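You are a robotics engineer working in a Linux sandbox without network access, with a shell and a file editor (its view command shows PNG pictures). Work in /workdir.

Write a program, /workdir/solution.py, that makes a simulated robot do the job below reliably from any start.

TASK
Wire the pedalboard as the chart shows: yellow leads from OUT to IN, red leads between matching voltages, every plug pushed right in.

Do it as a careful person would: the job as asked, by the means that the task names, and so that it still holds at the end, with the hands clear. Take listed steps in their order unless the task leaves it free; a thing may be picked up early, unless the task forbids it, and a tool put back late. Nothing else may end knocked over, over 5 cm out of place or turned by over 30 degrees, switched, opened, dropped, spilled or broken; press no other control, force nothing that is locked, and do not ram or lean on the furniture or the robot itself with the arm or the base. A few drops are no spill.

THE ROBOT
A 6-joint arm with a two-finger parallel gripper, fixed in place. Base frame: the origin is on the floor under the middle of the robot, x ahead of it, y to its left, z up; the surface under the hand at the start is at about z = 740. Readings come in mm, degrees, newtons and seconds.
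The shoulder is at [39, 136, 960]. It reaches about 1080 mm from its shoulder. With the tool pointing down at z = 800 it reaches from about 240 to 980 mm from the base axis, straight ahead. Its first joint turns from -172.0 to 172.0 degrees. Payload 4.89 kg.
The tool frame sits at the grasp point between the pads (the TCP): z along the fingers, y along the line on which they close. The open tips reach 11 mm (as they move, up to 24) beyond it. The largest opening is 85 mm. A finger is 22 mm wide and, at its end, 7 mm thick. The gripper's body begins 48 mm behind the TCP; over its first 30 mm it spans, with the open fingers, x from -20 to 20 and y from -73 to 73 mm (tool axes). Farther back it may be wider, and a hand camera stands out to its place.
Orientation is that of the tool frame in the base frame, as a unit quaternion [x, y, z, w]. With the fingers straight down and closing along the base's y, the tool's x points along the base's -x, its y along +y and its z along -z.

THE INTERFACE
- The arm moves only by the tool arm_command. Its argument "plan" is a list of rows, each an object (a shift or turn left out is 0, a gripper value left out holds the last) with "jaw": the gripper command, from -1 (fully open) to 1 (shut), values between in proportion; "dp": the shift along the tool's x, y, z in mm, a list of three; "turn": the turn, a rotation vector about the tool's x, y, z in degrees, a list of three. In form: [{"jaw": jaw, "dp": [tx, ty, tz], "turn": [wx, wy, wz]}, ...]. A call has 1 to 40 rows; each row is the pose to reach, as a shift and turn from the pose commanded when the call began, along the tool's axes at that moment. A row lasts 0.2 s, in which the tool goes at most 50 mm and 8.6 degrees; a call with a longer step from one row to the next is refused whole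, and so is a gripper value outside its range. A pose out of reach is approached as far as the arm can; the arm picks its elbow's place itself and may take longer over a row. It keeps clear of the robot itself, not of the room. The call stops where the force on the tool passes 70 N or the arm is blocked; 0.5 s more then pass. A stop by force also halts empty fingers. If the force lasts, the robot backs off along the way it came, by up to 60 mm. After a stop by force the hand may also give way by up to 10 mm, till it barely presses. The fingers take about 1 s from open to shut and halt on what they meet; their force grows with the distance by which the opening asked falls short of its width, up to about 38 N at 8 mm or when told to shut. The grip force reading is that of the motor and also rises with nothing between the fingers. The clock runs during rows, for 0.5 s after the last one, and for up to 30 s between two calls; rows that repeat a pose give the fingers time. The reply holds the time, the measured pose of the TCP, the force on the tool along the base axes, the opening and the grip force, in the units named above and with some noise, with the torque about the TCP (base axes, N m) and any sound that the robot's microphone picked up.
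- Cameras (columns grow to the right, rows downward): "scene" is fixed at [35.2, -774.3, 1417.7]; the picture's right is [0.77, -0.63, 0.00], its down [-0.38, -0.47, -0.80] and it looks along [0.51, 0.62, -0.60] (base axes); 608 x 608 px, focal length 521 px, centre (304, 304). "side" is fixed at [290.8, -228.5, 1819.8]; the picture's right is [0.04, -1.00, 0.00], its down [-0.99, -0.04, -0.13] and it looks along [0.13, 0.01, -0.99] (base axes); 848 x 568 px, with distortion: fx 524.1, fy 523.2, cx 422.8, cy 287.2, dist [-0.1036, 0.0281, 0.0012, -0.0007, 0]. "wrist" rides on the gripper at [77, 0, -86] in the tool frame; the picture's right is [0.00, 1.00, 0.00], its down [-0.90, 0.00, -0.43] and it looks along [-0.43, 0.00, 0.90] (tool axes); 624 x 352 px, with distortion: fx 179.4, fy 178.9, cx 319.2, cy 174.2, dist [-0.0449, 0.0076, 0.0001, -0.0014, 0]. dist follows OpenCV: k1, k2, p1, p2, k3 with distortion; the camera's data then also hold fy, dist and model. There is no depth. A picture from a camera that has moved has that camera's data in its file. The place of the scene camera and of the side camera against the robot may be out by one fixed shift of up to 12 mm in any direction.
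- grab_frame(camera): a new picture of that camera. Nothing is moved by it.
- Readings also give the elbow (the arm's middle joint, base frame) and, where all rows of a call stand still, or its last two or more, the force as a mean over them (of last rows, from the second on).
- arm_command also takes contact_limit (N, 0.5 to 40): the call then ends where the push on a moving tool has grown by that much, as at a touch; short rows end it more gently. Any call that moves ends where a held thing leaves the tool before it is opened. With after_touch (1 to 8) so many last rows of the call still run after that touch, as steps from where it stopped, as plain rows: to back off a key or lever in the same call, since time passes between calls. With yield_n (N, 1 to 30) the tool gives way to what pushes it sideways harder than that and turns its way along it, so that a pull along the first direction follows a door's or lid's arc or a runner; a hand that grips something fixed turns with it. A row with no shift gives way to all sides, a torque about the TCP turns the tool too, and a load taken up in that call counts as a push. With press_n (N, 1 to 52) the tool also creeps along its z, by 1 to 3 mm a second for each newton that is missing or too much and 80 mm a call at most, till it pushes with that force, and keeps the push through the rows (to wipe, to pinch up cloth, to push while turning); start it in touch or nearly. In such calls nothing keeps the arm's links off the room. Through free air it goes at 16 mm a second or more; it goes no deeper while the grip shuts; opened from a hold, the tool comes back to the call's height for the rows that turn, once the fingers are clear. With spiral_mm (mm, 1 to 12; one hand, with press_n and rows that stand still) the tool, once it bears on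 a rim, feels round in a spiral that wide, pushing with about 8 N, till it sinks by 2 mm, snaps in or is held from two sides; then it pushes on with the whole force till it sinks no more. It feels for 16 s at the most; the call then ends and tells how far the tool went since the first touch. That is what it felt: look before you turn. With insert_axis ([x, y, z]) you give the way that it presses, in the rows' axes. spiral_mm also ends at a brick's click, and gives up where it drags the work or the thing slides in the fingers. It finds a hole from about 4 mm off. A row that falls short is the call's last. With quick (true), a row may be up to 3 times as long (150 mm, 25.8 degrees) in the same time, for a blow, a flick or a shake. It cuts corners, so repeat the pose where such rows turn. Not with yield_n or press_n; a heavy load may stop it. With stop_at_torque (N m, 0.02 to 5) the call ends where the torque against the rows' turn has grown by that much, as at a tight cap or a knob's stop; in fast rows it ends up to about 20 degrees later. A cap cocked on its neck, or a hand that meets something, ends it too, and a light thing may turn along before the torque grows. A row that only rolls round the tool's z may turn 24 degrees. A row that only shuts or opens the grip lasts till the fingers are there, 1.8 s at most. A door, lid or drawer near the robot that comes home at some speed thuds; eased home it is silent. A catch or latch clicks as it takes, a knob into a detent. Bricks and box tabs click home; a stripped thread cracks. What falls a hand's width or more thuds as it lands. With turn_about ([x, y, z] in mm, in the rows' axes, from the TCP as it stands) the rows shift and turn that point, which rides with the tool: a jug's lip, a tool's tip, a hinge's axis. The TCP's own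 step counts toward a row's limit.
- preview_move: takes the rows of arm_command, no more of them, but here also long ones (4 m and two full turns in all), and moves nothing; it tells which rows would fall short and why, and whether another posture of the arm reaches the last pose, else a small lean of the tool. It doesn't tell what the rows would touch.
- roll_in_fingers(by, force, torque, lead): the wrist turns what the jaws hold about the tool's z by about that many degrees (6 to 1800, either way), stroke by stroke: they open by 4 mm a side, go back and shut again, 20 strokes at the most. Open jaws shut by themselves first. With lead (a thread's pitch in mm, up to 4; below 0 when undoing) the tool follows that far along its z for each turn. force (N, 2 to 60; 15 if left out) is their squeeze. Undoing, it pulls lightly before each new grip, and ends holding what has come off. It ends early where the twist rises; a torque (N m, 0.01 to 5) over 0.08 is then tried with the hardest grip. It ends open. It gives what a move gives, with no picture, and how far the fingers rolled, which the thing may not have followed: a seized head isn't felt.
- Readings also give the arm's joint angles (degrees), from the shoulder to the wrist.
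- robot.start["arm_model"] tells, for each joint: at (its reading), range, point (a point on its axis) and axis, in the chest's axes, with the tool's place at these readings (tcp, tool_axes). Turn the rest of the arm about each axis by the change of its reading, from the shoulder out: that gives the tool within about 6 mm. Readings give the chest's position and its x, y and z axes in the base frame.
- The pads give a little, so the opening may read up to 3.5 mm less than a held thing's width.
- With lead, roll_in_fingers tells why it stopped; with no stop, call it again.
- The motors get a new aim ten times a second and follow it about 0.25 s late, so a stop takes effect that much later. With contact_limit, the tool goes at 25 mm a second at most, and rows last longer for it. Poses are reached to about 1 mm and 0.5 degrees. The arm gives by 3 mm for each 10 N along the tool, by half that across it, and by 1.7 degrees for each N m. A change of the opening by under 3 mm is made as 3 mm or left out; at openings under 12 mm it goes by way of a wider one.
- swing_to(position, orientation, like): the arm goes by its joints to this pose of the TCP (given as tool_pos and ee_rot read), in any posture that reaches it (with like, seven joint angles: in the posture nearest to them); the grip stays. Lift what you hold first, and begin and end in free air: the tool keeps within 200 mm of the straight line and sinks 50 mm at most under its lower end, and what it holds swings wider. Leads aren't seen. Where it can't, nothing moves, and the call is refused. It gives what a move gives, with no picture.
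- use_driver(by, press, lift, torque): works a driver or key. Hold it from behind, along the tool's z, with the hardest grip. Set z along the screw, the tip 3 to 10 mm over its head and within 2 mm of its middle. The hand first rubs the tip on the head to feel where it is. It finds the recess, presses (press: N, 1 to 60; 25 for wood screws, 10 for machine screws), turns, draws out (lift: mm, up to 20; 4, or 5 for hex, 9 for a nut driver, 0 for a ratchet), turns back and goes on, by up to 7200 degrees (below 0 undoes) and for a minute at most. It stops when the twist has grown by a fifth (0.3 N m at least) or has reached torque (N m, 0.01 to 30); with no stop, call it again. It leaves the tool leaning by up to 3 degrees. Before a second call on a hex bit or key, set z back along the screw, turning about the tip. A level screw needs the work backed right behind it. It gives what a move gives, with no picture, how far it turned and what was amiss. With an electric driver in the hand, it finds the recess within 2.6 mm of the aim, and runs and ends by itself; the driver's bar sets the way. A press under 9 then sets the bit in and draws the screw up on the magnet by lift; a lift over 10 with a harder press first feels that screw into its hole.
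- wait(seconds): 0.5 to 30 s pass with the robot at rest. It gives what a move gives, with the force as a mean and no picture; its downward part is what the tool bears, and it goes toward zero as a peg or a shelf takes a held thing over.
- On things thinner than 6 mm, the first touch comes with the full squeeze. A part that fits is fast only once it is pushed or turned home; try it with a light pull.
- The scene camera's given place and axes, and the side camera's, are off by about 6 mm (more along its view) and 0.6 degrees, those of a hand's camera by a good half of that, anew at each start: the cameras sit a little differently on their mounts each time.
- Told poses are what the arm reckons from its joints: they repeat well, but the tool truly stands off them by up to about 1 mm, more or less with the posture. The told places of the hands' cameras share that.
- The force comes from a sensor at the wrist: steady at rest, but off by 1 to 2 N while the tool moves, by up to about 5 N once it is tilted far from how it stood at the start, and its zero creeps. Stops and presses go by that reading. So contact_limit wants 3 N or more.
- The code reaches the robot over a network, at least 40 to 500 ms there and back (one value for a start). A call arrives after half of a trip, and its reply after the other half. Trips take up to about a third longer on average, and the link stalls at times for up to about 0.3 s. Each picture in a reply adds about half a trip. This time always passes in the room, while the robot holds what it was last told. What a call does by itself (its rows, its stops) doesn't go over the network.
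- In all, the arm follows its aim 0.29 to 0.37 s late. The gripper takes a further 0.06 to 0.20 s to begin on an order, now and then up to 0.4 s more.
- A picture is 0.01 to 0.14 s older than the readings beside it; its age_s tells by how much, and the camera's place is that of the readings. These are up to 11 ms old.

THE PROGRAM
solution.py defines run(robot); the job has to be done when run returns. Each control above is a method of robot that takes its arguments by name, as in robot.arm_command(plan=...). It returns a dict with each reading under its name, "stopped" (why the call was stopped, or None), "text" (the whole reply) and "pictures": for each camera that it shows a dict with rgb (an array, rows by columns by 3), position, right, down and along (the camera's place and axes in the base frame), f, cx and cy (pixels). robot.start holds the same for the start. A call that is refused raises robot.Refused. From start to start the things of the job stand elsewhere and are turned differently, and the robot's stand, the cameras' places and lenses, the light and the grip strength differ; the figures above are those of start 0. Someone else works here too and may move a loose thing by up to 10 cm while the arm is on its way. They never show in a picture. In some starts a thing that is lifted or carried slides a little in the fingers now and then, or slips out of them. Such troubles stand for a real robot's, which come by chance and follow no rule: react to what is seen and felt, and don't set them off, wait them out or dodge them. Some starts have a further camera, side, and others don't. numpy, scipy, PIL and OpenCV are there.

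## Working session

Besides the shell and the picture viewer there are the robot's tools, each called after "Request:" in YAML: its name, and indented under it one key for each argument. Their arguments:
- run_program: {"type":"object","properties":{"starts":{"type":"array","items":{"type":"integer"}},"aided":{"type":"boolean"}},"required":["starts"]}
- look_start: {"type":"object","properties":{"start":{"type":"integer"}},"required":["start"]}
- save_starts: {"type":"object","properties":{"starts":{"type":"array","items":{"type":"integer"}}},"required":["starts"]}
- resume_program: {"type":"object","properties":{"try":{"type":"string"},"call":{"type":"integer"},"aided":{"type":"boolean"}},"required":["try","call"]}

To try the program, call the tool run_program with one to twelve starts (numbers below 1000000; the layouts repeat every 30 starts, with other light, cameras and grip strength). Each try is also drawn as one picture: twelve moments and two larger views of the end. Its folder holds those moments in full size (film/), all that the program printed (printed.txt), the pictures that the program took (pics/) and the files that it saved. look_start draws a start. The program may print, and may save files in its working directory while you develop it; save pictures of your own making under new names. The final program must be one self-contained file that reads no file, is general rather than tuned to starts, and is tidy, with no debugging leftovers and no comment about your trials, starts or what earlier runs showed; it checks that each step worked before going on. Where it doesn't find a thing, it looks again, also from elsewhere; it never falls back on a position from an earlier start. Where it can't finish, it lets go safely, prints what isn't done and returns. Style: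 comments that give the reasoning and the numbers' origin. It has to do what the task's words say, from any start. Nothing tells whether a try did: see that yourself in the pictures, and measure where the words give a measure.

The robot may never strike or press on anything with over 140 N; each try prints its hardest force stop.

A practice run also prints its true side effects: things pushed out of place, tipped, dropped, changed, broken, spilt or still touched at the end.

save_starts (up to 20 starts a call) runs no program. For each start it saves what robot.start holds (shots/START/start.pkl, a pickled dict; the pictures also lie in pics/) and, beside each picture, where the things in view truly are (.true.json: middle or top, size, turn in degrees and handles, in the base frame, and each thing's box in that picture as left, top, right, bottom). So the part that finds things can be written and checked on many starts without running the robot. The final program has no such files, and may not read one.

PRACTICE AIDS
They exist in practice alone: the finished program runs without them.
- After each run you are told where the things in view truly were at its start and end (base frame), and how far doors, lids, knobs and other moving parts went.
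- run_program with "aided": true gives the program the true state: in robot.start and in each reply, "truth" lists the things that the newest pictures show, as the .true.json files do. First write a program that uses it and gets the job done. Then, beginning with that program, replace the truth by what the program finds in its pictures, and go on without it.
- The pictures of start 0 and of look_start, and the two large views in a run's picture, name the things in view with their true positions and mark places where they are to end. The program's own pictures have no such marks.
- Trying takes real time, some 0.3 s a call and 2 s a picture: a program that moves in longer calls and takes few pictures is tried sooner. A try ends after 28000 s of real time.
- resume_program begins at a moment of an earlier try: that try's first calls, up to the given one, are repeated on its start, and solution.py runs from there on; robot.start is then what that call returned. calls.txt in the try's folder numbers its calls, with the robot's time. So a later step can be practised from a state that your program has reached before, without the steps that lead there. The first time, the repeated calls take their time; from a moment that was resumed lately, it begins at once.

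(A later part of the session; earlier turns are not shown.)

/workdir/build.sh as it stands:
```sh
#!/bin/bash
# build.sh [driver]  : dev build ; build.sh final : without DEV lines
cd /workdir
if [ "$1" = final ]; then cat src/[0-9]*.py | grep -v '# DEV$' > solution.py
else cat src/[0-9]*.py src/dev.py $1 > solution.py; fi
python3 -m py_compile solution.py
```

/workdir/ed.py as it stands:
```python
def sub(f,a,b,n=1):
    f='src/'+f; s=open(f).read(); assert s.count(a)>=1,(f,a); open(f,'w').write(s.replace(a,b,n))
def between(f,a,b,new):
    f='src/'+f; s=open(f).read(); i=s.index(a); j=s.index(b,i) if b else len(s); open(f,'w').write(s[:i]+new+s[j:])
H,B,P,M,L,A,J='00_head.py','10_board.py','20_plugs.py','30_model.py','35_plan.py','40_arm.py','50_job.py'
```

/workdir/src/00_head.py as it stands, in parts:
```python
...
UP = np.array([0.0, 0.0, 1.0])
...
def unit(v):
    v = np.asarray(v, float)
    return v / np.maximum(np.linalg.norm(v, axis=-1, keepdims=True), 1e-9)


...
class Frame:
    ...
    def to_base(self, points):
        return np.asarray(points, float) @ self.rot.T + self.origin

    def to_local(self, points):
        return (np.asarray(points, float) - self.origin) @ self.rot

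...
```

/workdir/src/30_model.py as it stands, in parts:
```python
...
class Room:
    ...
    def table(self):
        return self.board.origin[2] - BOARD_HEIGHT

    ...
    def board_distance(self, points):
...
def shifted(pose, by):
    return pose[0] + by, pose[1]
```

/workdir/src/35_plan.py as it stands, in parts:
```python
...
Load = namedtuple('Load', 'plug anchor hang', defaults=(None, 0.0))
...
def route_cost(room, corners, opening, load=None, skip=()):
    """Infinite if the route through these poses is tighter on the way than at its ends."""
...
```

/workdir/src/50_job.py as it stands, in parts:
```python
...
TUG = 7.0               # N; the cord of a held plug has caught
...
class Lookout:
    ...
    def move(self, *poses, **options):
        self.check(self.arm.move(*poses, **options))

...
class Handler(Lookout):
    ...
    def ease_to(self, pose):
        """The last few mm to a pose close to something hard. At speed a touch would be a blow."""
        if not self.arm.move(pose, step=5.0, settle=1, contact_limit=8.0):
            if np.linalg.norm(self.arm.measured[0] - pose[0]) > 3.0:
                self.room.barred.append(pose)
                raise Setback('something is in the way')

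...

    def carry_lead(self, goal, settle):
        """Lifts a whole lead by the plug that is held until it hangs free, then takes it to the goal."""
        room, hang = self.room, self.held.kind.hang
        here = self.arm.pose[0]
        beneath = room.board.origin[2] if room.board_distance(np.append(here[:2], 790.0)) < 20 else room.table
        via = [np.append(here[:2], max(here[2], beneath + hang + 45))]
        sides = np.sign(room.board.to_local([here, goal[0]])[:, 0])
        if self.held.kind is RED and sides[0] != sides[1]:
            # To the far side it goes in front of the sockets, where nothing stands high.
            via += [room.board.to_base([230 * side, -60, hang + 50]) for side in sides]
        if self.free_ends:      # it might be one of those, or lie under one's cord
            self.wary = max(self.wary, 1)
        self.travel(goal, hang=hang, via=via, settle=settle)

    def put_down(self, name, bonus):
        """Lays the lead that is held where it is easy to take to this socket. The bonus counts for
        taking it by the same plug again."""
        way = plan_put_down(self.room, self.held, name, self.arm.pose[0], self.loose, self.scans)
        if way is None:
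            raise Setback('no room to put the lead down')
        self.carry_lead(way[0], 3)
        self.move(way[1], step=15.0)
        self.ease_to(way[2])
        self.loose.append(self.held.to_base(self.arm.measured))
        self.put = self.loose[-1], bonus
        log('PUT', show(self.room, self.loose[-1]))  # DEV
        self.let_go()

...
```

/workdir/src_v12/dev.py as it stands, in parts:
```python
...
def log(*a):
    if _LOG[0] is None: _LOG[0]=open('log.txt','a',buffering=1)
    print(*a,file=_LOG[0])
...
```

View /workdir/v/a.jpg

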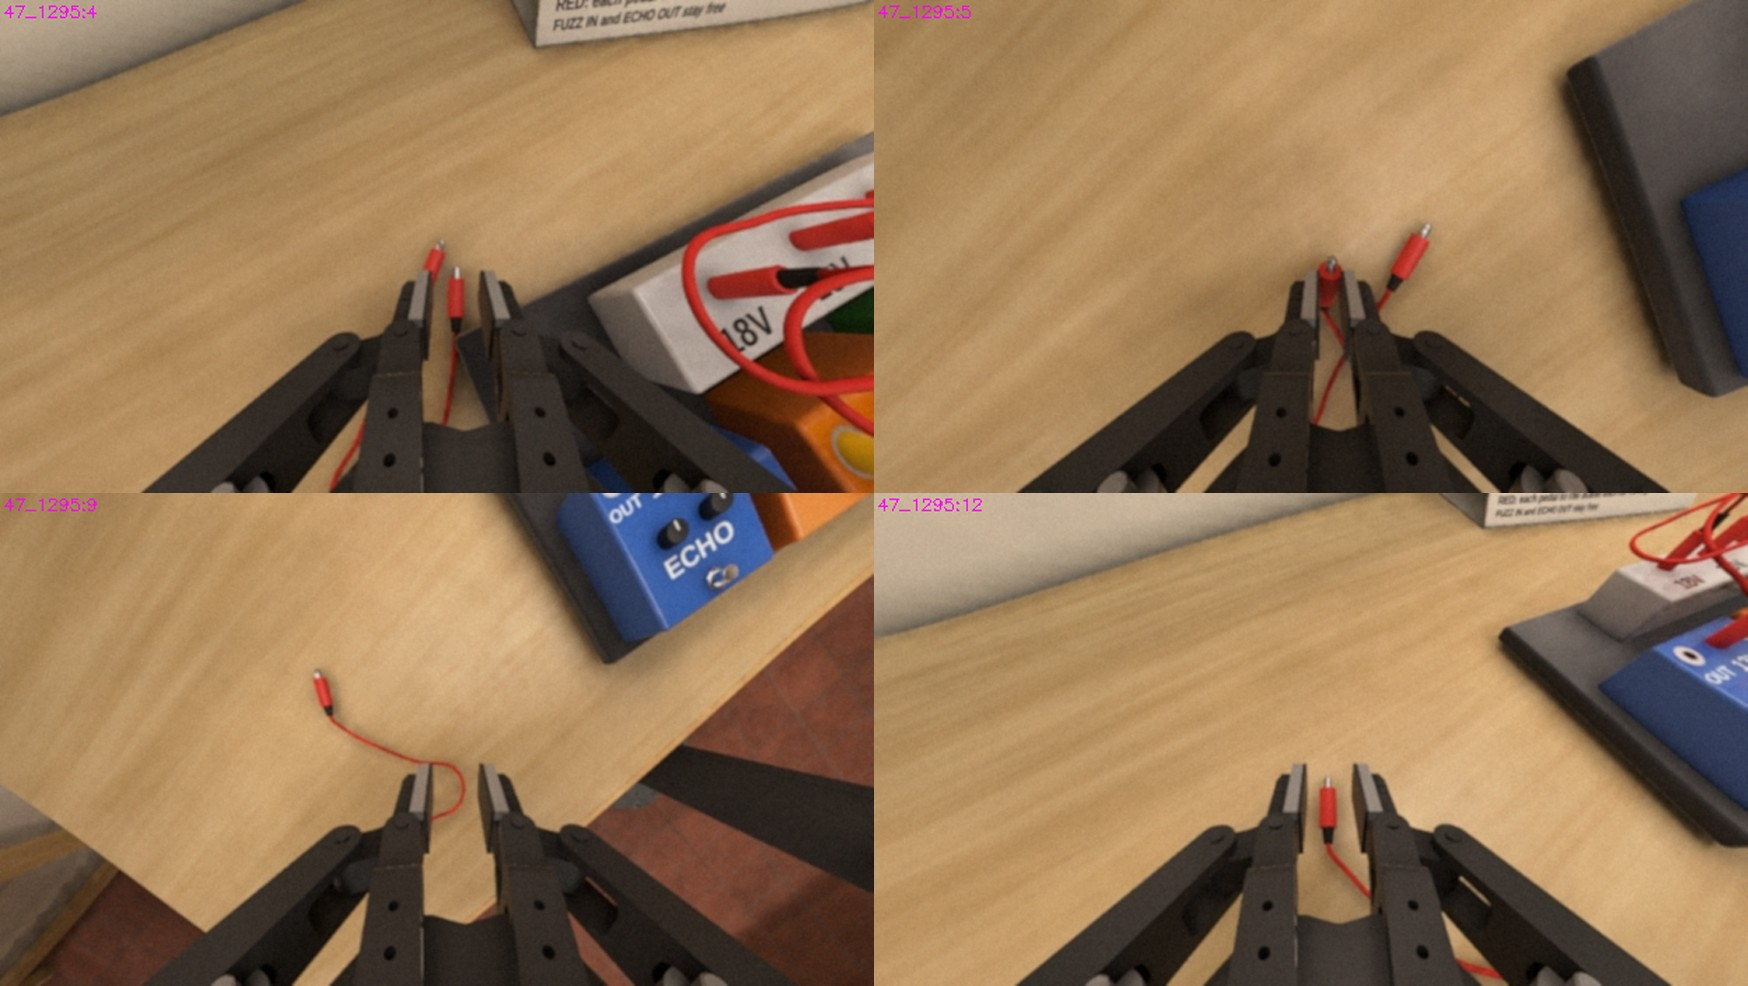

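View /workdir/runs/047_start1295/film.png

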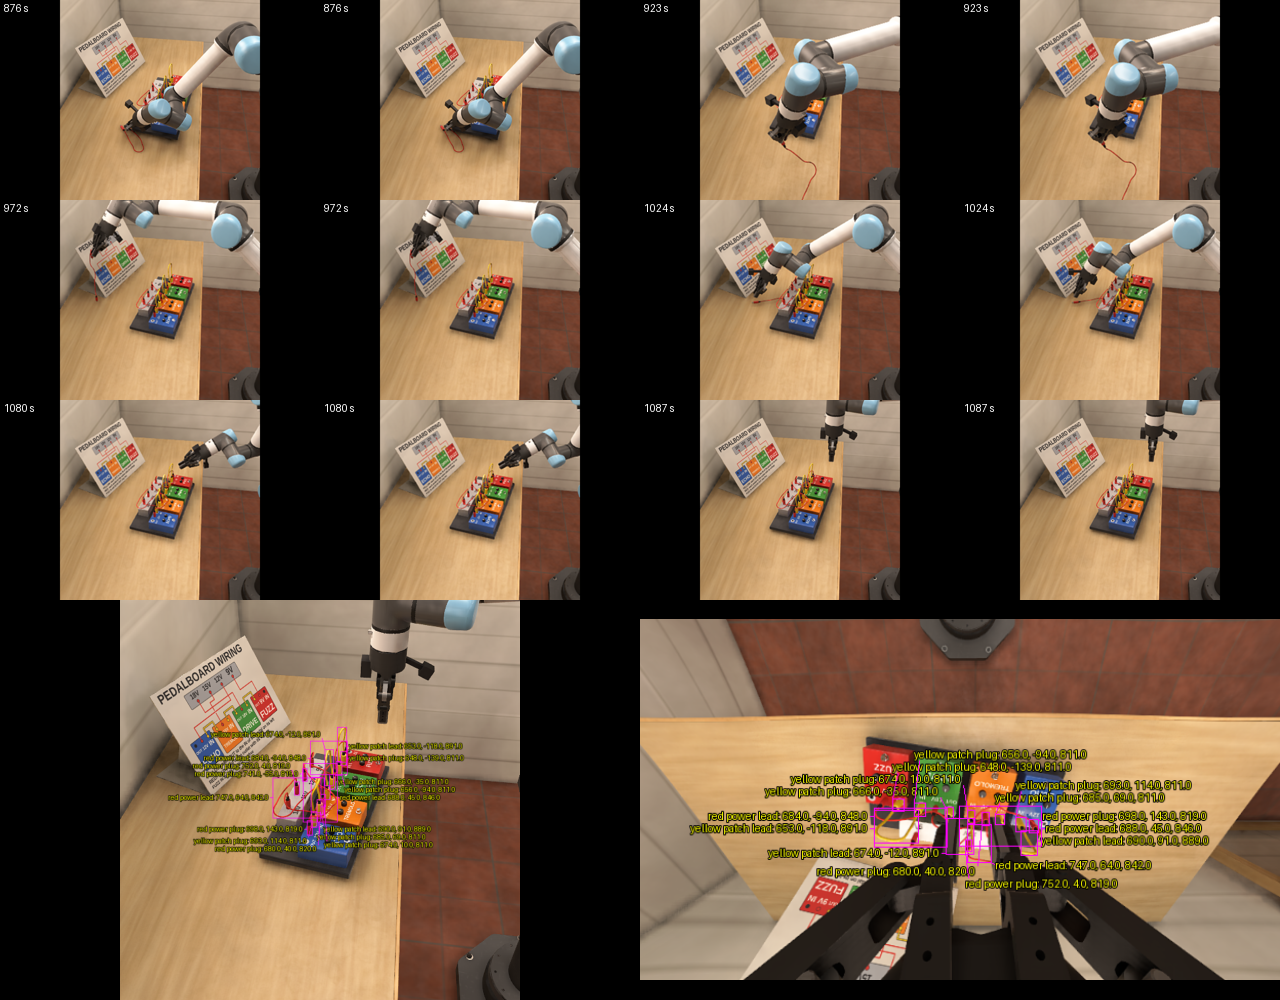

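```bash
cd /workdir && cat > e4.py <<'E'
from ed import *
sub(J,'''    def carry_lead(self, goal, settle):
        """Lifts a whole lead by the plug that is held until it hangs free, then takes it to the goal."""
        room, hang = self.room, self.held.kind.hang
''','''    def draw_clear(self):
        """The plate stands on feet, and a cord that has slipped under it would lift the board.
        So a plug whose cord lies close to it is first drawn away along the table."""
        room, start = self.room, self.arm.pose
        plug = self.held.to_base(start)
        cord = plug.tail - np.linspace(0, 60, 5)[:, None] * plug.axis
        if plug.middle[2] < room.table + 15 and room.board_distance(cord).min() < 10:
            away = room.board.rot @ unit(room.board.to_local(plug.middle) * (1, 2, 0))      # it is half as deep as wide
            way = [start, shifted(start, 20 * away + 15 * UP), shifted(start, 70 * away + 25 * UP)]
            log('DRAW', route_cost(room, way, 12.0, Load(self.held)))  # DEV
            if np.isfinite(route_cost(room, way, 12.0, Load(self.held))):
                self.arm.move(*way[1:], step=10.0, contact_limit=TUG)
            self.wary = max(self.wary, 1)

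    def carry_lead(self, goal, settle):
        """Lifts a whole lead by the plug that is held until it hangs free, then takes it to the goal."""
        room, hang = self.room, self.held.kind.hang
        self.draw_clear()
''')
sub(J,'''        self.ease_to(way[2])
        self.loose.append''','''        with suppress(Setback):     # a plug that has turned in the fingers touches early
            self.ease_to(way[2])
        self.loose.append''')
E
python3 e4.py; ./build.sh d_x.py
```

```text
(no output)
```

Request:
resume_program:
  try: "045_start1295"
  call: 467

```text
start 1295: the program ran to its end; ended at 1077 s after 83 calls; force stops 0; side effects: none; picture: runs/048_start1295/film.png
truly, at the start (base frame, mm): yellow patch lead middle [620.0, -406.0, 744.0]; yellow patch plug middle [576.0, -335.0, 747.0], turned 37.0 degrees; yellow patch plug middle [616.0, -323.0, 747.0], turned -180.0 degrees; yellow patch lead middle [674.0, -384.0, 744.0]; yellow patch plug middle [665.0, -302.0, 747.0], turned 11.0 degrees; yellow patch plug middle [707.0, -308.0, 747.0], turned 154.0 degrees; yellow patch lead middle [803.0, -422.0, 744.0]; yellow patch plug middle [766.0, -347.0, 747.0], turned 31.0 degrees; yellow patch plug middle [808.0, -339.0, 747.0], turned 174.0 degrees; red power lead middle [584.0, 359.0, 742.0]; red power plug middle [551.0, 268.0, 746.0], turned 5.0 degrees; red power plug middle [593.0, 263.0, 746.0], turned 159.0 degrees; red power lead middle [650.0, 381.0, 742.0]; red power plug middle [635.0, 286.0, 746.0], turned 15.0 degrees; red power plug middle [677.0, 288.0, 746.0], turned 170.0 degrees; red power lead middle [878.0, 286.0, 744.0]
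truly, at the end (base frame, mm): yellow patch lead middle [667.0, 100.0, 883.0]; yellow patch plug middle [675.0, 74.0, 811.0], turned 1.0 degrees; yellow patch plug middle [681.0, 119.0, 811.0], turned -1.0 degrees; yellow patch lead middle [668.0, -8.0, 891.0]; yellow patch plug middle [661.0, -31.0, 811.0], turned -2.0 degrees; yellow patch plug middle [667.0, 15.0, 811.0], turned -2.0 degrees; yellow patch lead middle [652.0, -114.0, 891.0]; yellow patch plug middle [646.0, -135.0, 811.0], turned -15.0 degrees; yellow patch plug middle [652.0, -90.0, 811.0], turned -19.0 degrees; red power lead middle [678.0, 50.0, 846.0]; red power plug middle [736.0, -48.0, 819.0], turned -114.0 degrees; red power plug middle [685.0, 149.0, 819.0], turned -22.0 degrees; red power lead middle [741.0, 71.0, 852.0]; red power plug middle [671.0, 45.0, 820.0], turned 143.0 degrees; red power plug middle [744.0, 11.0, 819.0], turned -100.0 degrees; red power lead middle [694.0, -93.0, 846.0]
['9V', 'FUZZ DC']
```

```bash
cd /workdir && cut -c1-170 runs/048_start1295/log.txt | sed -n 12,40p; rm -rf src_v13; cp -r src src_v13; ./build.sh d_none.py; cat d_none.py; python3 -m pyflakes solution.py 2>&1 | head
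```

```text
FIT 2 (-204 130 -60.3 az335 el1 q0.90)
   t893 (3.7/0.6) 10r  p [816.6, 178.1, 813.2] F [0.3, 1.3, 0.7] w 23.7 e1.0/0.14 
   k004 wrist
FIT 3 (-204 130 -60.4 az335 el1 q0.92)
GRASP -0.1 [328.  18.  -0.] 72.0 False 
   t895 (2.7/0.2) 2r  p [816.4, 179.5, 783.9] F [0.0, 1.5, 0.1] w 23.7 e0.3/0.19 
   t896 (5.1/0.0) 5r {'contact_limit': 8.0} p [816.7, 179.8, 770.6] F [-0.9, 0.1, 3.7] w 23.7 e2.0/0.06 
   t898 (5.5/0.0) 2r  p [816.6, 179.8, 768.6] F [0.0, 0.7, 0.9] w 12.0 e0.4/0.06 
DRAW 46.69535348087176
   t904 (18.8/2.8) 9r {'contact_limit': 7.0} p [877.0, 215.2, 793.3] F [0.4, 0.6, 0.1] w 12.0 e0.5/0.06 
   t928 (40.0/0.6) 22r {'contact_limit': 12.0} p [717.8, 423.8, 1047.4] F [0.4, 1.2, 0.6] w 12.0 e0.3/0.30 
   t932 (7.3/0.0) 18r  p [789.2, 368.9, 797.2] F [0.0, 1.4, 0.8] w 12.0 e0.2/0.30 
   t934 (3.5/0.0) 7r {'contact_limit': 8.0} p [801.4, 359.2, 772.4] F [0.7, 1.2, 1.0] w 12.0 e0.7/0.30 
PUT (-380 91 -57.7 az330 el0 q1.00)
   t936 (1.3/0.0) 2r  p [801.4, 359.2, 772.4] F [0.6, 1.2, 0.8] w 26.4 e0.7/0.30 
   t938 (1.4/0.0) 3r {'contact_limit': 7.0} p [795.1, 364.2, 826.3] F [0.2, 1.4, 0.2] w 26.4 e0.5/0.30 
   t940 (1.2/0.4) 3r  p [759.1, 402.5, 883.0] F [0.4, 1.5, 0.5] w 26.4 e0.9/0.36 
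   k005 wrist
SCAN red -380 91 ['(-383 37 -59.5 az263 el0 q1.00)', '(-380 90 -59.5 az329 el0 q0.99)']
   t945 (5.5/0.6) 17r  p [796.4, 350.6, 821.8] F [-0.4, 0.9, -0.6] w 23.7 e1.1/0.31 
   k006 wrist
FIT 2 (-380 90 -58.5 az330 el-12 q1.02)
   t950 (7.0/0.5) 18r  p [799.8, 360.1, 810.2] F [-0.1, 1.1, 0.7] w 23.7 e0.3/0.31 
   k007 wrist
FIT 3 (-380 89 -58.2 az329 el-12 q1.02)
GRASP 11.5 [321.  36.  -0.] 42.0 True 
   t951 (1.4/0.1) 2r  p [795.7, 363.3, 778.8] F [-0.1, 1.7, 1.2] w 23.7 e0.9/0.16 
   t953 (0.9/0.0) 4r {'contact_limit': 8.0} p [794.9, 364.3, 765.8] F [-0.6, 1.1, 4.3] w 23.7 e1.2/0.19 
   t954 (1.6/0.0) 2r  p [794.8, 364.3, 766.0] F [-1.0, 1.3, 4.8] w 11.7 e1.4/0.38 

python3.13: No module named pyflakes
```

Request:
run_program:
  starts: [1310,1312,1313,1314,1316,1317,1319,1321,1325,1333,1337,1339]

```text
start 1310: the program ran to its end; ended at 998 s after 497 calls; force stops 0; side effects: none; picture: runs/049_start1310/film.png
truly, at the start (base frame, mm): yellow patch lead middle [523.0, -471.0, 744.0]; yellow patch plug middle [503.0, -391.0, 747.0], turned 19.0 degrees; yellow patch plug middle [546.0, -391.0, 747.0], turned 162.0 degrees; yellow patch lead middle [677.0, -502.0, 744.0]; yellow patch plug middle [652.0, -423.0, 747.0], turned 23.0 degrees; yellow patch plug middle [694.0, -421.0, 747.0], turned 166.0 degrees; yellow patch lead middle [753.0, -507.0, 744.0]; yellow patch plug middle [748.0, -424.0, 747.0], turned 9.0 degrees; yellow patch plug middle [789.0, -432.0, 747.0], turned 152.0 degrees; red power lead middle [456.0, 304.0, 742.0]; red power plug middle [496.0, 216.0, 746.0], turned -145.0 degrees; red power plug middle [530.0, 242.0, 746.0], turned -145.0 degrees; red power lead middle [615.0, 271.0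, 742.0]; red power plug middle [587.0, 179.0, 746.0], turned 8.0 degrees; red power plug middle [628.0, 176.0, 746.0], turned 162.0 degrees; red power lead middle [695.0, 293.0, 742.0]
truly, at the end (base frame, mm): yellow patch lead middle [615.0, -102.0, 891.0]; yellow patch plug middle [615.0, -124.0, 811.0], turned 4.0 degrees; yellow patch plug middle [607.0, -78.0, 811.0], turned 0.0 degrees; yellow patch lead middle [571.0, -3.0, 861.0]; yellow patch plug middle [597.0, -19.0, 811.0], turned 22.0 degrees; yellow patch plug middle [588.0, 25.0, 811.0], turned 17.0 degrees; yellow patch lead middle [634.0, -204.0, 892.0]; yellow patch plug middle [634.0, -227.0, 811.0], turned 22.0 degrees; yellow patch plug middle [626.0, -183.0, 812.0], turned 17.0 degrees; red power lead middle [653.0, -172.0, 851.0]; red power plug middle [640.0, -256.0, 819.0], turned -174.0 degrees; red power plug middle [703.0, -176.0, 819.0], turned -89.0 degrees; red power lead middle [651.0, -5.0, 836.0]; red power plug middle [602.0, -49.0, 820.0], turned 146.0 degrees; red power plug middle [682.0, -58.0, 819.0], turned -82.0 degrees; red power lead middle [635.0, -53.0, 836.0]
All seven leads are plugged in.

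start 1312: the program ran to its end; ended at 931 s after 471 calls; force stops 0; side effects: none; picture: runs/049_start1312/film.png
truly, at the start (base frame, mm): yellow patch lead middle [450.0, -420.0, 744.0]; yellow patch plug middle [474.0, -341.0, 747.0], turned -12.0 degrees; yellow patch plug middle [510.0, -363.0, 747.0], turned 132.0 degrees; yellow patch lead middle [568.0, -424.0, 744.0]; yellow patch plug middle [569.0, -341.0, 747.0], turned 4.0 degrees; yellow patch plug middle [610.0, -352.0, 747.0], turned 147.0 degrees; yellow patch lead middle [701.0, -460.0, 744.0]; yellow patch plug middle [684.0, -379.0, 747.0], turned 17.0 degrees; yellow patch plug middle [726.0, -381.0, 747.0], turned 160.0 degrees; red power lead middle [443.0, 330.0, 742.0]; red power plug middle [429.0, 235.0, 746.0], turned 16.0 degrees; red power plug middle [471.0, 238.0, 746.0], turned 171.0 degrees; red power lead middle [578.0, 313.0, 742.0]; red power plug middle [524.0, 233.0, 746.0], turned -10.0 degrees; red power plug middle [563.0, 218.0, 746.0], turned 144.0 degrees; red power lead middle [653.0, 304.0, 742.0]
truly, at the end (base frame, mm): yellow patch lead middle [599.0, 48.0, 892.0]; yellow patch plug middle [595.0, 26.0, 811.0], turned -3.0 degrees; yellow patch plug middle [594.0, 71.0, 812.0], turned -10.0 degrees; yellow patch lead middle [601.0, -58.0, 892.0]; yellow patch plug middle [597.0, -80.0, 811.0], turned -6.0 degrees; yellow patch plug middle [596.0, -34.0, 812.0], turned -7.0 degrees; yellow patch lead middle [596.0, -159.0, 883.0]; yellow patch plug middle [600.0, -185.0, 811.0], turned 11.0 degrees; yellow patch plug middle [599.0, -139.0, 811.0], turned 9.0 degrees; red power lead middle [628.0, -137.0, 878.0]; red power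 plug middle [600.0, -215.0, 819.0], turned 179.0 degrees; red power plug middle [676.0, -145.0, 820.0], turned -92.0 degrees; red power lead middle [652.0, 17.0, 868.0]; red power plug middle [675.0, -85.0, 820.0], turned -124.0 degrees; red power plug middle [593.0, 101.0, 819.0], turned -172.0 degrees; red power lead middle [655.0, 33.0, 832.0]
All seven leads are plugged in.

start 1313: the program ran to its end; ended at 931 s after 470 calls; force stops 0; side effects: none; picture: runs/049_start1313/film.png
truly, at the start (base frame, mm): yellow patch lead middle [450.0, -347.0, 744.0]; yellow patch plug middle [420.0, -269.0, 747.0], turned 27.0 degrees; yellow patch plug middle [462.0, -264.0, 747.0], turned 170.0 degrees; yellow patch lead middle [627.0, -393.0, 744.0]; yellow patch plug middle [586.0, -321.0, 747.0], turned 35.0 degrees; yellow patch plug middle [627.0, -310.0, 747.0], turned 178.0 degrees; yellow patch lead middle [688.0, -386.0, 744.0]; yellow patch plug middle [686.0, -303.0, 747.0], turned 7.0 degrees; yellow patch plug middle [727.0, -313.0, 747.0], turned 150.0 degrees; red power lead middle [437.0, 339.0, 742.0]; red power plug middle [448.0, 243.0, 746.0], turned 31.0 degrees; red power plug middle [487.0, 256.0, 746.0], turned -175.0 degrees; red power lead middle [557.0, 381.0, 742.0]; red power plug middle [532.0, 287.0, 746.0], turned 12.0 degrees; red power plug middle [574.0, 286.0, 746.0], turned 160.0 degrees; red power lead middle [614.0, 380.0, 744.0]
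truly, at the end (base frame, mm): yellow patch lead middle [624.0, 79.0, 872.0]; yellow patch plug middle [638.0, 70.0, 811.0], turned -9.0 degrees; yellow patch plug middle [640.0, 115.0, 811.0], turned -9.0 degrees; yellow patch lead middle [637.0, -13.0, 890.0]; yellow patch plug middle [630.0, -36.0, 811.0], turned 5.0 degrees; yellow patch plug middle [633.0, 10.0, 811.0], turned 3.0 degrees; yellow patch lead middle [622.0, -117.0, 883.0]; yellow patch plug middle [623.0, -141.0, 811.0], turned 6.0 degrees; yellow patch plug middle [626.0, -96.0, 811.0], turned 3.0 degrees; red power lead middle [656.0, -96.0, 880.0]; red power plug middle [622.0, -171.0, 819.0], turned 173.0 degrees; red power plug middle [703.0, -108.0, 820.0], turned -103.0 degrees; red power lead middle [688.0, 52.0, 876.0]; red power plug middle [707.0, -48.0, 819.0], turned -139.0 degrees; red power plug middle [643.0, 144.0, 820.0], turned -158.0 degrees; red power lead middle [694.0, 70.0, 833.0]
All seven leads are plugged in.

start 1314: the program ran to its end; ended at 1102 s after 493 calls; force stops 0; side effects: none; picture: runs/049_start1314/film.png
truly, at the start (base frame, mm): yellow patch lead middle [493.0, -460.0, 744.0]; yellow patch plug middle [444.0, -393.0, 747.0], turned 42.0 degrees; yellow patch plug middle [483.0, -377.0, 747.0], turned -175.0 degrees; yellow patch lead middle [592.0, -486.0, 744.0]; yellow patch plug middle [569.0, -407.0, 747.0], turned 22.0 degrees; yellow patch plug middle [611.0, -405.0, 747.0], turned 165.0 degrees; yellow patch lead middle [700.0, -472.0, 744.0]; yellow patch plug middle [684.0, -390.0, 747.0], turned 17.0 degrees; yellow patch plug middle [726.0, -392.0, 747.0], turned 160.0 degrees; red power lead middle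 [502.0, 290.0, 744.0]; red power plug middle [442.0, 215.0, 746.0], turned 153.0 degrees; red power plug middle [479.0, 197.0, 746.0], turned 162.0 degrees; red power lead middle [483.0, 202.0, 742.0]; red power plug middle [450.0, 111.0, 746.0], turned 4.0 degrees; red power plug middle [492.0, 106.0, 746.0], turned 15.0 degrees; red power lead middle [581.0, 310.0, 742.0]
truly, at the end (base frame, mm): yellow patch lead middle [644.0, -102.0, 891.0]; yellow patch plug middle [641.0, -124.0, 811.0], turned -3.0 degrees; yellow patch plug middle [639.0, -78.0, 811.0], turned -8.0 degrees; yellow patch lead middle [640.0, 3.0, 891.0]; yellow patch plug middle [637.0, -18.0, 811.0], turned -4.0 degrees; yellow patch plug middle [635.0, 27.0, 811.0], turned -5.0 degrees; yellow patch lead middle [648.0, -206.0, 891.0]; yellow patch plug middle [645.0, -229.0, 811.0], turned 17.0 degrees; yellow patch plug middle [643.0, -184.0, 811.0], turned 10.0 degrees; red power lead middle [690.0, -184.0, 853.0]; red power plug middle [721.0, -188.0, 819.0], turned -97.0 degrees; red power plug middle [646.0, -259.0, 819.0], turned 168.0 degrees; red power lead middle [695.0, -27.0, 870.0]; red power plug middle [718.0, -128.0, 819.0], turned -125.0 degrees; red power plug middle [634.0, 56.0, 820.0], turned -175.0 degrees; red power lead middle [693.0, -7.0, 859.0]
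All seven leads are plugged in.

start 1316: the program ran to its end; ended at 949 s after 467 calls; force stops 0; side effects: none; picture: runs/049_start1316/film.png
truly, at the start (base frame, mm): yellow patch lead middle [696.0, -433.0, 744.0]; yellow patch plug middle [646.0, -368.0, 747.0], turned 43.0 degrees; yellow patch plug middle [684.0, -351.0, 747.0], turned -174.0 degrees; yellow patch lead middle [753.0, -420.0, 744.0]; yellow patch plug middle [732.0, -340.0, 747.0], turned 21.0 degrees; yellow patch plug middle [774.0, -340.0, 747.0], turned 163.0 degrees; yellow patch lead middle [820.0, -424.0, 744.0]; yellow patch plug middle [806.0, -343.0, 747.0], turned 15.0 degrees; yellow patch plug middle [848.0, -346.0, 747.0], turned 158.0 degrees; red power lead middle [581.0, 314.0, 742.0]; red power plug middle [574.0, 217.0, 746.0], turned 20.0 degrees; red power plug middle [615.0, 223.0, 746.0], turned 175.0 degrees; red power lead middle [729.0, 319.0, 742.0]; red power plug middle [682.0, 236.0, 746.0], turned 120.0 degrees; red power plug middle [720.0, 222.0, 746.0], turned -3.0 degrees; red power lead middle [817.0, 362.0, 742.0]
truly, at the end (base frame, mm): yellow patch lead middle [707.0, 51.0, 891.0]; yellow patch plug middle [707.0, 27.0, 811.0], turned 22.0 degrees; yellow patch plug middle [701.0, 71.0, 811.0], turned 16.0 degrees; yellow patch lead middle [720.0, -54.0, 890.0]; yellow patch plug middle [722.0, -79.0, 811.0], turned 23.0 degrees; yellow patch plug middle [715.0, -33.0, 811.0], turned 18.0 degrees; yellow patch lead middle [730.0, -158.0, 886.0]; yellow patch plug middle [736.0, -183.0, 812.0], turned 18.0 degrees; yellow patch plug middle [730.0, -138.0, 811.0], turned 14.0 degrees; red power lead middle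 [762.0, 23.0, 878.0]; red power plug middle [799.0, -75.0, 819.0], turned -115.0 degrees; red power plug middle [697.0, 100.0, 819.0], turned -167.0 degrees; red power lead middle [768.0, 38.0, 837.0]; red power plug middle [711.0, -3.0, 819.0], turned 141.0 degrees; red power plug middle [791.0, -15.0, 819.0], turned -87.0 degrees; red power lead middle [736.0, -8.0, 865.0]
All seven leads are plugged in.

start 1317: the program ran to its end; ended at 982 s after 464 calls; force stops 0; side effects: none; picture: runs/049_start1317/film.png
truly, at the start (base frame, mm): yellow patch lead middle [512.0, -490.0, 744.0]; yellow patch plug middle [505.0, -407.0, 747.0], turned 10.0 degrees; yellow patch plug middle [546.0, -414.0, 747.0], turned 153.0 degrees; yellow patch lead middle [620.0, -494.0, 744.0]; yellow patch plug middle [596.0, -414.0, 747.0], turned 22.0 degrees; yellow patch plug middle [638.0, -413.0, 747.0], turned 165.0 degrees; yellow patch lead middle [758.0, -487.0, 744.0]; yellow patch plug middle [709.0, -420.0, 747.0], turned 42.0 degrees; yellow patch plug middle [748.0, -404.0, 747.0], turned -175.0 degrees; red power lead middle [417.0, 261.0, 742.0]; red power plug middle [442.0, 167.0, 746.0], turned 40.0 degrees; red power plug middle [479.0, 187.0, 746.0], turned -166.0 degrees; red power lead middle [515.0, 275.0, 742.0]; red power plug middle [530.0, 180.0, 746.0], turned 33.0 degrees; red power plug middle [569.0, 195.0, 746.0], turned -172.0 degrees; red power lead middle [629.0, 270.0, 742.0]
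truly, at the end (base frame, mm): yellow patch lead middle [567.0, 0.0, 892.0]; yellow patch plug middle [566.0, -21.0, 811.0], turned 0.0 degrees; yellow patch plug middle [560.0, 23.0, 812.0], turned -3.0 degrees; yellow patch lead middle [577.0, -101.0, 889.0]; yellow patch plug middle [581.0, -126.0, 811.0], turned 18.0 degrees; yellow patch plug middle [574.0, -81.0, 811.0], turned 15.0 degrees; yellow patch lead middle [596.0, -206.0, 891.0]; yellow patch plug middle [595.0, -230.0, 811.0], turned 17.0 degrees; yellow patch plug middle [589.0, -186.0, 811.0], turned 13.0 degrees; red power lead middle [616.0, -176.0, 853.0]; red power plug middle [599.0, -260.0, 819.0], turned 176.0 degrees; red power plug middle [666.0, -182.0, 819.0], turned -90.0 degrees; red power lead middle [625.0, -24.0, 871.0]; red power plug middle [658.0, -122.0, 819.0], turned -117.0 degrees; red power plug middle [556.0, 53.0, 820.0], turned -164.0 degrees; red power lead middle [587.0, -59.0, 843.0]
All seven leads are plugged in.

start 1319: the program ran to its end; ended at 1152 s after 553 calls; force stops 0; side effects: none; picture: runs/049_start1319/film.png
truly, at the start (base frame, mm): yellow patch lead middle [638.0, -394.0, 744.0]; yellow patch plug middle [600.0, -321.0, 747.0], turned 32.0 degrees; yellow patch plug middle [641.0, -311.0, 747.0], turned 176.0 degrees; yellow patch lead middle [719.0, -380.0, 744.0]; yellow patch plug middle [697.0, -300.0, 747.0], turned 21.0 degrees; yellow patch plug middle [739.0, -300.0, 747.0], turned 164.0 degrees; yellow patch lead middle [809.0, -363.0, 744.0]; yellow patch plug middle [780.0, -285.0, 747.0], turned 26.0 degrees; yellow patch plug middle [822.0, -281.0, 747.0], turned 169.0 degrees; red power lead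 middle [494.0, 215.0, 742.0]; red power plug middle [529.0, 125.0, 746.0], turned -146.0 degrees; red power plug middle [563.0, 148.0, 746.0], turned -146.0 degrees; red power lead middle [680.0, 413.0, 742.0]; red power plug middle [632.0, 330.0, 746.0], turned -6.0 degrees; red power plug middle [672.0, 317.0, 746.0], turned 149.0 degrees; red power lead middle [729.0, 370.0, 742.0]
truly, at the end (base frame, mm): yellow patch lead middle [711.0, 105.0, 873.0]; yellow patch plug middle [720.0, 90.0, 811.0], turned 10.0 degrees; yellow patch plug middle [720.0, 135.0, 812.0], turned 8.0 degrees; yellow patch lead middle [722.0, 10.0, 888.0]; yellow patch plug middle [720.0, -16.0, 811.0], turned -8.0 degrees; yellow patch plug middle [720.0, 30.0, 811.0], turned -11.0 degrees; yellow patch lead middle [724.0, -97.0, 891.0]; yellow patch plug middle [720.0, -121.0, 811.0], turned 8.0 degrees; yellow patch plug middle [720.0, -76.0, 811.0], turned 8.0 degrees; red power lead middle [749.0, -70.0, 849.0]; red power plug middle [721.0, -151.0, 820.0], turned -179.0 degrees; red power plug middle [797.0, -83.0, 820.0], turned -107.0 degrees; red power lead middle [775.0, 78.0, 872.0]; red power plug middle [797.0, -22.0, 820.0], turned -132.0 degrees; red power plug middle [720.0, 165.0, 820.0], turned -165.0 degrees; red power lead middle [777.0, 93.0, 833.0]
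All seven leads are plugged in.

start 1321: the program ran to its end; ended at 1011 s after 505 calls; force stops 0; side effects: none; picture: runs/049_start1321/film.png
truly, at the start (base frame, mm): yellow patch lead middle [424.0, -424.0, 744.0]; yellow patch plug middle [420.0, -341.0, 747.0], turned 8.0 degrees; yellow patch plug middle [461.0, -350.0, 747.0], turned 151.0 degrees; yellow patch lead middle [632.0, -456.0, 744.0]; yellow patch plug middle [599.0, -380.0, 747.0], turned 29.0 degrees; yellow patch plug middle [640.0, -373.0, 747.0], turned 172.0 degrees; yellow patch lead middle [695.0, -456.0, 744.0]; yellow patch plug middle [704.0, -374.0, 747.0], turned -1.0 degrees; yellow patch plug middle [743.0, -388.0, 747.0], turned 142.0 degrees; red power lead middle [442.0, 366.0, 742.0]; red power plug middle [443.0, 269.0, 746.0], turned 25.0 degrees; red power plug middle [484.0, 279.0, 746.0], turned 180.0 degrees; red power lead middle [559.0, 331.0, 742.0]; red power plug middle [526.0, 240.0, 746.0], turned 4.0 degrees; red power plug middle [567.0, 235.0, 746.0], turned 159.0 degrees; red power lead middle [620.0, 335.0, 742.0]
truly, at the end (base frame, mm): yellow patch lead middle [645.0, -152.0, 887.0]; yellow patch plug middle [649.0, -173.0, 811.0], turned 8.0 degrees; yellow patch plug middle [640.0, -129.0, 811.0], turned 6.0 degrees; yellow patch lead middle [603.0, 53.0, 887.0]; yellow patch plug middle [608.0, 34.0, 811.0], turned 9.0 degrees; yellow patch plug middle [600.0, 78.0, 811.0], turned 6.0 degrees; yellow patch lead middle [629.0, -48.0, 891.0]; yellow patch plug middle [629.0, -70.0, 811.0], turned 5.0 degrees; yellow patch plug middle [620.0, -25.0, 811.0], turned 3.0 degrees; red power lead middle [676.0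, -122.0, 883.0]; red power plug middle [654.0, -203.0, 819.0], turned 172.0 degrees; red power plug middle [717.0, -121.0, 819.0], turned -83.0 degrees; red power lead middle [663.0, 33.0, 878.0]; red power plug middle [706.0, -62.0, 819.0], turned -114.0 degrees; red power plug middle [594.0, 107.0, 819.0], turned -174.0 degrees; red power lead middle [668.0, 49.0, 838.0]
All seven leads are plugged in.

start 1325: the program ran to its end; ended at 1248 s after 576 calls; force stops 0; side effects: none; picture: runs/049_start1325/film.png
truly, at the start (base frame, mm): yellow patch lead middle [620.0, -406.0, 744.0]; yellow patch plug middle [576.0, -335.0, 747.0], turned 37.0 degrees; yellow patch plug middle [616.0, -323.0, 747.0], turned -180.0 degrees; yellow patch lead middle [674.0, -384.0, 744.0]; yellow patch plug middle [665.0, -302.0, 747.0], turned 11.0 degrees; yellow patch plug middle [707.0, -308.0, 747.0], turned 154.0 degrees; yellow patch lead middle [803.0, -422.0, 744.0]; yellow patch plug middle [766.0, -347.0, 747.0], turned 31.0 degrees; yellow patch plug middle [808.0, -339.0, 747.0], turned 174.0 degrees; red power lead middle [584.0, 359.0, 742.0]; red power plug middle [551.0, 268.0, 746.0], turned 5.0 degrees; red power plug middle [593.0, 263.0, 746.0], turned 159.0 degrees; red power lead middle [650.0, 381.0, 742.0]; red power plug middle [635.0, 286.0, 746.0], turned 15.0 degrees; red power plug middle [677.0, 288.0, 746.0], turned 170.0 degrees; red power lead middle [878.0, 286.0, 744.0]
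truly, at the end (base frame, mm): yellow patch lead middle [679.0, 96.0, 891.0]; yellow patch plug middle [675.0, 75.0, 811.0], turned -15.0 degrees; yellow patch plug middle [681.0, 119.0, 811.0], turned -17.0 degrees; yellow patch lead middle [668.0, -8.0, 892.0]; yellow patch plug middle [661.0, -31.0, 811.0], turned 2.0 degrees; yellow patch plug middle [667.0, 15.0, 812.0], turned -1.0 degrees; yellow patch lead middle [653.0, -112.0, 891.0]; yellow patch plug middle [646.0, -135.0, 811.0], turned 3.0 degrees; yellow patch plug middle [652.0, -90.0, 811.0], turned -1.0 degrees; red power lead middle [677.0, 50.0, 851.0]; red power plug middle [736.0, -48.0, 819.0], turned -112.0 degrees; red power plug middle [685.0, 149.0, 819.0], turned -22.0 degrees; red power lead middle [740.0, 71.0, 852.0]; red power plug middle [671.0, 45.0, 820.0], turned 143.0 degrees; red power plug middle [744.0, 11.0, 819.0], turned -100.0 degrees; red power lead middle [682.0, -87.0, 853.0]
9V there was no room to take the plug
9V there was no room to take the plug
9V there was no room to take the plug
All seven leads are plugged in.

start 1333: the program ran to its end; ended at 1220 s after 577 calls; force stops 0; side effects: none; picture: runs/049_start1333/film.png
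truly, at the start (base frame, mm): yellow patch lead middle [585.0, -593.0, 745.0]; yellow patch plug middle [531.0, -530.0, 747.0], turned 28.0 degrees; yellow patch plug middle [566.0, -513.0, 747.0], turned 2.0 degrees; yellow patch lead middle [633.0, -584.0, 747.0]; yellow patch plug middle [636.0, -502.0, 747.0], turned -17.0 degrees; yellow patch plug middle [676.0, -512.0, 747.0], turned -26.0 degrees; yellow patch lead middle [735.0, -584.0, 744.0]; yellow patch plug middle [721.0, -502.0, 747.0], turned 15.0 degrees; yellow patch plug middle [763.0, -505.0, 747.0], turned 158.0 degrees; red power lead middle [503.0, 212.0, 742.0]; red power plug middle [467.0, 122.0, 746.0], turned 3.0 degrees; red power plug middle [509.0, 115.0, 746.0], turned 157.0 degrees; red power lead middle [566.0, 171.0, 742.0]; red power plug middle [567.0, 74.0, 746.0], turned 25.0 degrees; red power plug middle [608.0, 84.0, 746.0], turned 179.0 degrees; red power lead middle [665.0, 188.0, 742.0]
truly, at the end (base frame, mm): yellow patch lead middle [652.0, -292.0, 891.0]; yellow patch plug middle [653.0, -271.0, 811.0], turned -169.0 degrees; yellow patch plug middle [655.0, -316.0, 811.0], turned -161.0 degrees; yellow patch lead middle [656.0, -82.0, 888.0]; yellow patch plug middle [644.0, -105.0, 811.0], turned 24.0 degrees; yellow patch plug middle [641.0, -60.0, 811.0], turned 18.0 degrees; yellow patch lead middle [653.0, -186.0, 891.0]; yellow patch plug middle [650.0, -211.0, 811.0], turned 8.0 degrees; yellow patch plug middle [647.0, -165.0, 811.0], turned 7.0 degrees; red power lead middle [680.0, -265.0, 848.0]; red power plug middle [657.0, -346.0, 819.0], turned 177.0 degrees; red power plug middle [730.0, -273.0, 819.0], turned -90.0 degrees; red power lead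 middle [699.0, -113.0, 877.0]; red power plug middle [727.0, -213.0, 819.0], turned -119.0 degrees; red power plug middle [640.0, -30.0, 820.0], turned 180.0 degrees; red power lead middle [681.0, -97.0, 879.0]
TREMOLO IN the lead's other plug is not in sight
DRIVE IN the lead's other plug is not in sight
All seven leads are plugged in.

start 1337: the program ran to its end; ended at 1108 s after 528 calls; force stops 0; side effects: none; picture: runs/049_start1337/film.png
truly, at the start (base frame, mm): yellow patch lead middle [633.0, -549.0, 744.0]; yellow patch plug middle [606.0, -470.0, 747.0], turned 24.0 degrees; yellow patch plug middle [648.0, -467.0, 747.0], turned 167.0 degrees; yellow patch lead middle [720.0, -514.0, 744.0]; yellow patch plug middle [693.0, -436.0, 747.0], turned 25.0 degrees; yellow patch plug middle [735.0, -433.0, 747.0], turned 168.0 degrees; yellow patch lead middle [810.0, -520.0, 744.0]; yellow patch plug middle [780.0, -443.0, 747.0], turned 26.0 degrees; yellow patch plug middle [821.0, -438.0, 747.0], turned 169.0 degrees; red power lead middle [550.0, 250.0, 742.0]; red power plug middle [512.0, 161.0, 746.0], turned 2.0 degrees; red power plug middle [554.0, 153.0, 746.0], turned 156.0 degrees; red power lead middle [617.0, 256.0, 742.0]; red power plug middle [614.0, 159.0, 746.0], turned 23.0 degrees; red power plug middle [655.0, 167.0, 746.0], turned 177.0 degrees; red power lead middle [846.0, 93.0, 742.0]
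truly, at the end (base frame, mm): yellow patch lead middle [652.0, -46.0, 892.0]; yellow patch plug middle [650.0, -70.0, 812.0], turned 13.0 degrees; yellow patch plug middle [646.0, -25.0, 811.0], turned 12.0 degrees; yellow patch lead middle [661.0, -151.0, 892.0]; yellow patch plug middle [659.0, -176.0, 812.0], turned 10.0 degrees; yellow patch plug middle [655.0, -130.0, 811.0], turned 10.0 degrees; yellow patch lead middle [671.0, -259.0, 891.0]; yellow patch plug middle [669.0, -280.0, 811.0], turned -1.0 degrees; yellow patch plug middle [665.0, -235.0, 811.0], turned -6.0 degrees; red power lead middle [693.0, -229.0, 848.0]; red power plug middle [672.0, -311.0, 820.0], turned 175.0 degrees; red power plug middle [742.0, -236.0, 820.0], turned -91.0 degrees; red power lead middle [713.0, -63.0, 835.0]; red power plug middle [653.0, -100.0, 820.0], turned 129.0 degrees; red power plug middle [732.0, -116.0, 820.0], turned -99.0 degrees; red power lead middle [695.0, -115.0, 846.0]
All seven leads are plugged in.

start 1339: the program ran to its end; ended at 1170 s after 534 calls; force stops 0; side effects: none; picture: runs/049_start1339/film.png
truly, at the start (base frame, mm): yellow patch lead middle [549.0, -404.0, 744.0]; yellow patch plug middle [507.0, -333.0, 747.0], turned 36.0 degrees; yellow patch plug middle [547.0, -321.0, 747.0], turned 179.0 degrees; yellow patch lead middle [661.0, -371.0, 744.0]; yellow patch plug middle [631.0, -294.0, 747.0], turned 26.0 degrees; yellow patch plug middle [673.0, -289.0, 747.0], turned 169.0 degrees; yellow patch lead middle [775.0, -285.0, 744.0]; yellow patch plug middle [767.0, -203.0, 747.0], turned 11.0 degrees; yellow patch plug middle [808.0, -209.0, 747.0], turned 154.0 degrees; red power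 lead middle [477.0, 403.0, 742.0]; red power plug middle [466.0, 307.0, 746.0], turned 18.0 degrees; red power plug middle [507.0, 311.0, 746.0], turned 172.0 degrees; red power lead middle [584.0, 388.0, 742.0]; red power plug middle [575.0, 292.0, 746.0], turned 19.0 degrees; red power plug middle [616.0, 297.0, 746.0], turned 173.0 degrees; red power lead middle [656.0, 398.0, 742.0]
truly, at the end (base frame, mm): yellow patch lead middle [586.0, 109.0, 864.0]; yellow patch plug middle [601.0, 92.0, 811.0], turned 15.0 degrees; yellow patch plug middle [598.0, 137.0, 811.0], turned 10.0 degrees; yellow patch lead middle [609.0, 8.0, 891.0]; yellow patch plug middle [607.0, -14.0, 811.0], turned -2.0 degrees; yellow patch plug middle [605.0, 32.0, 811.0], turned -4.0 degrees; yellow patch lead middle [616.0, -96.0, 892.0]; yellow patch plug middle [614.0, -119.0, 811.0], turned 12.0 degrees; yellow patch plug middle [611.0, -74.0, 812.0], turned 9.0 degrees; red power lead middle [639.0, -67.0, 849.0]; red power plug middle [616.0, -149.0, 820.0], turned -171.0 degrees; red power plug middle [688.0, -77.0, 820.0], turned -93.0 degrees; red power lead middle [662.0, 87.0, 860.0]; red power plug middle [685.0, -16.0, 819.0], turned -127.0 degrees; red power plug middle [597.0, 166.0, 820.0], turned -166.0 degrees; red power lead middle [651.0, 71.0, 835.0]
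All seven leads are plugged in.
```

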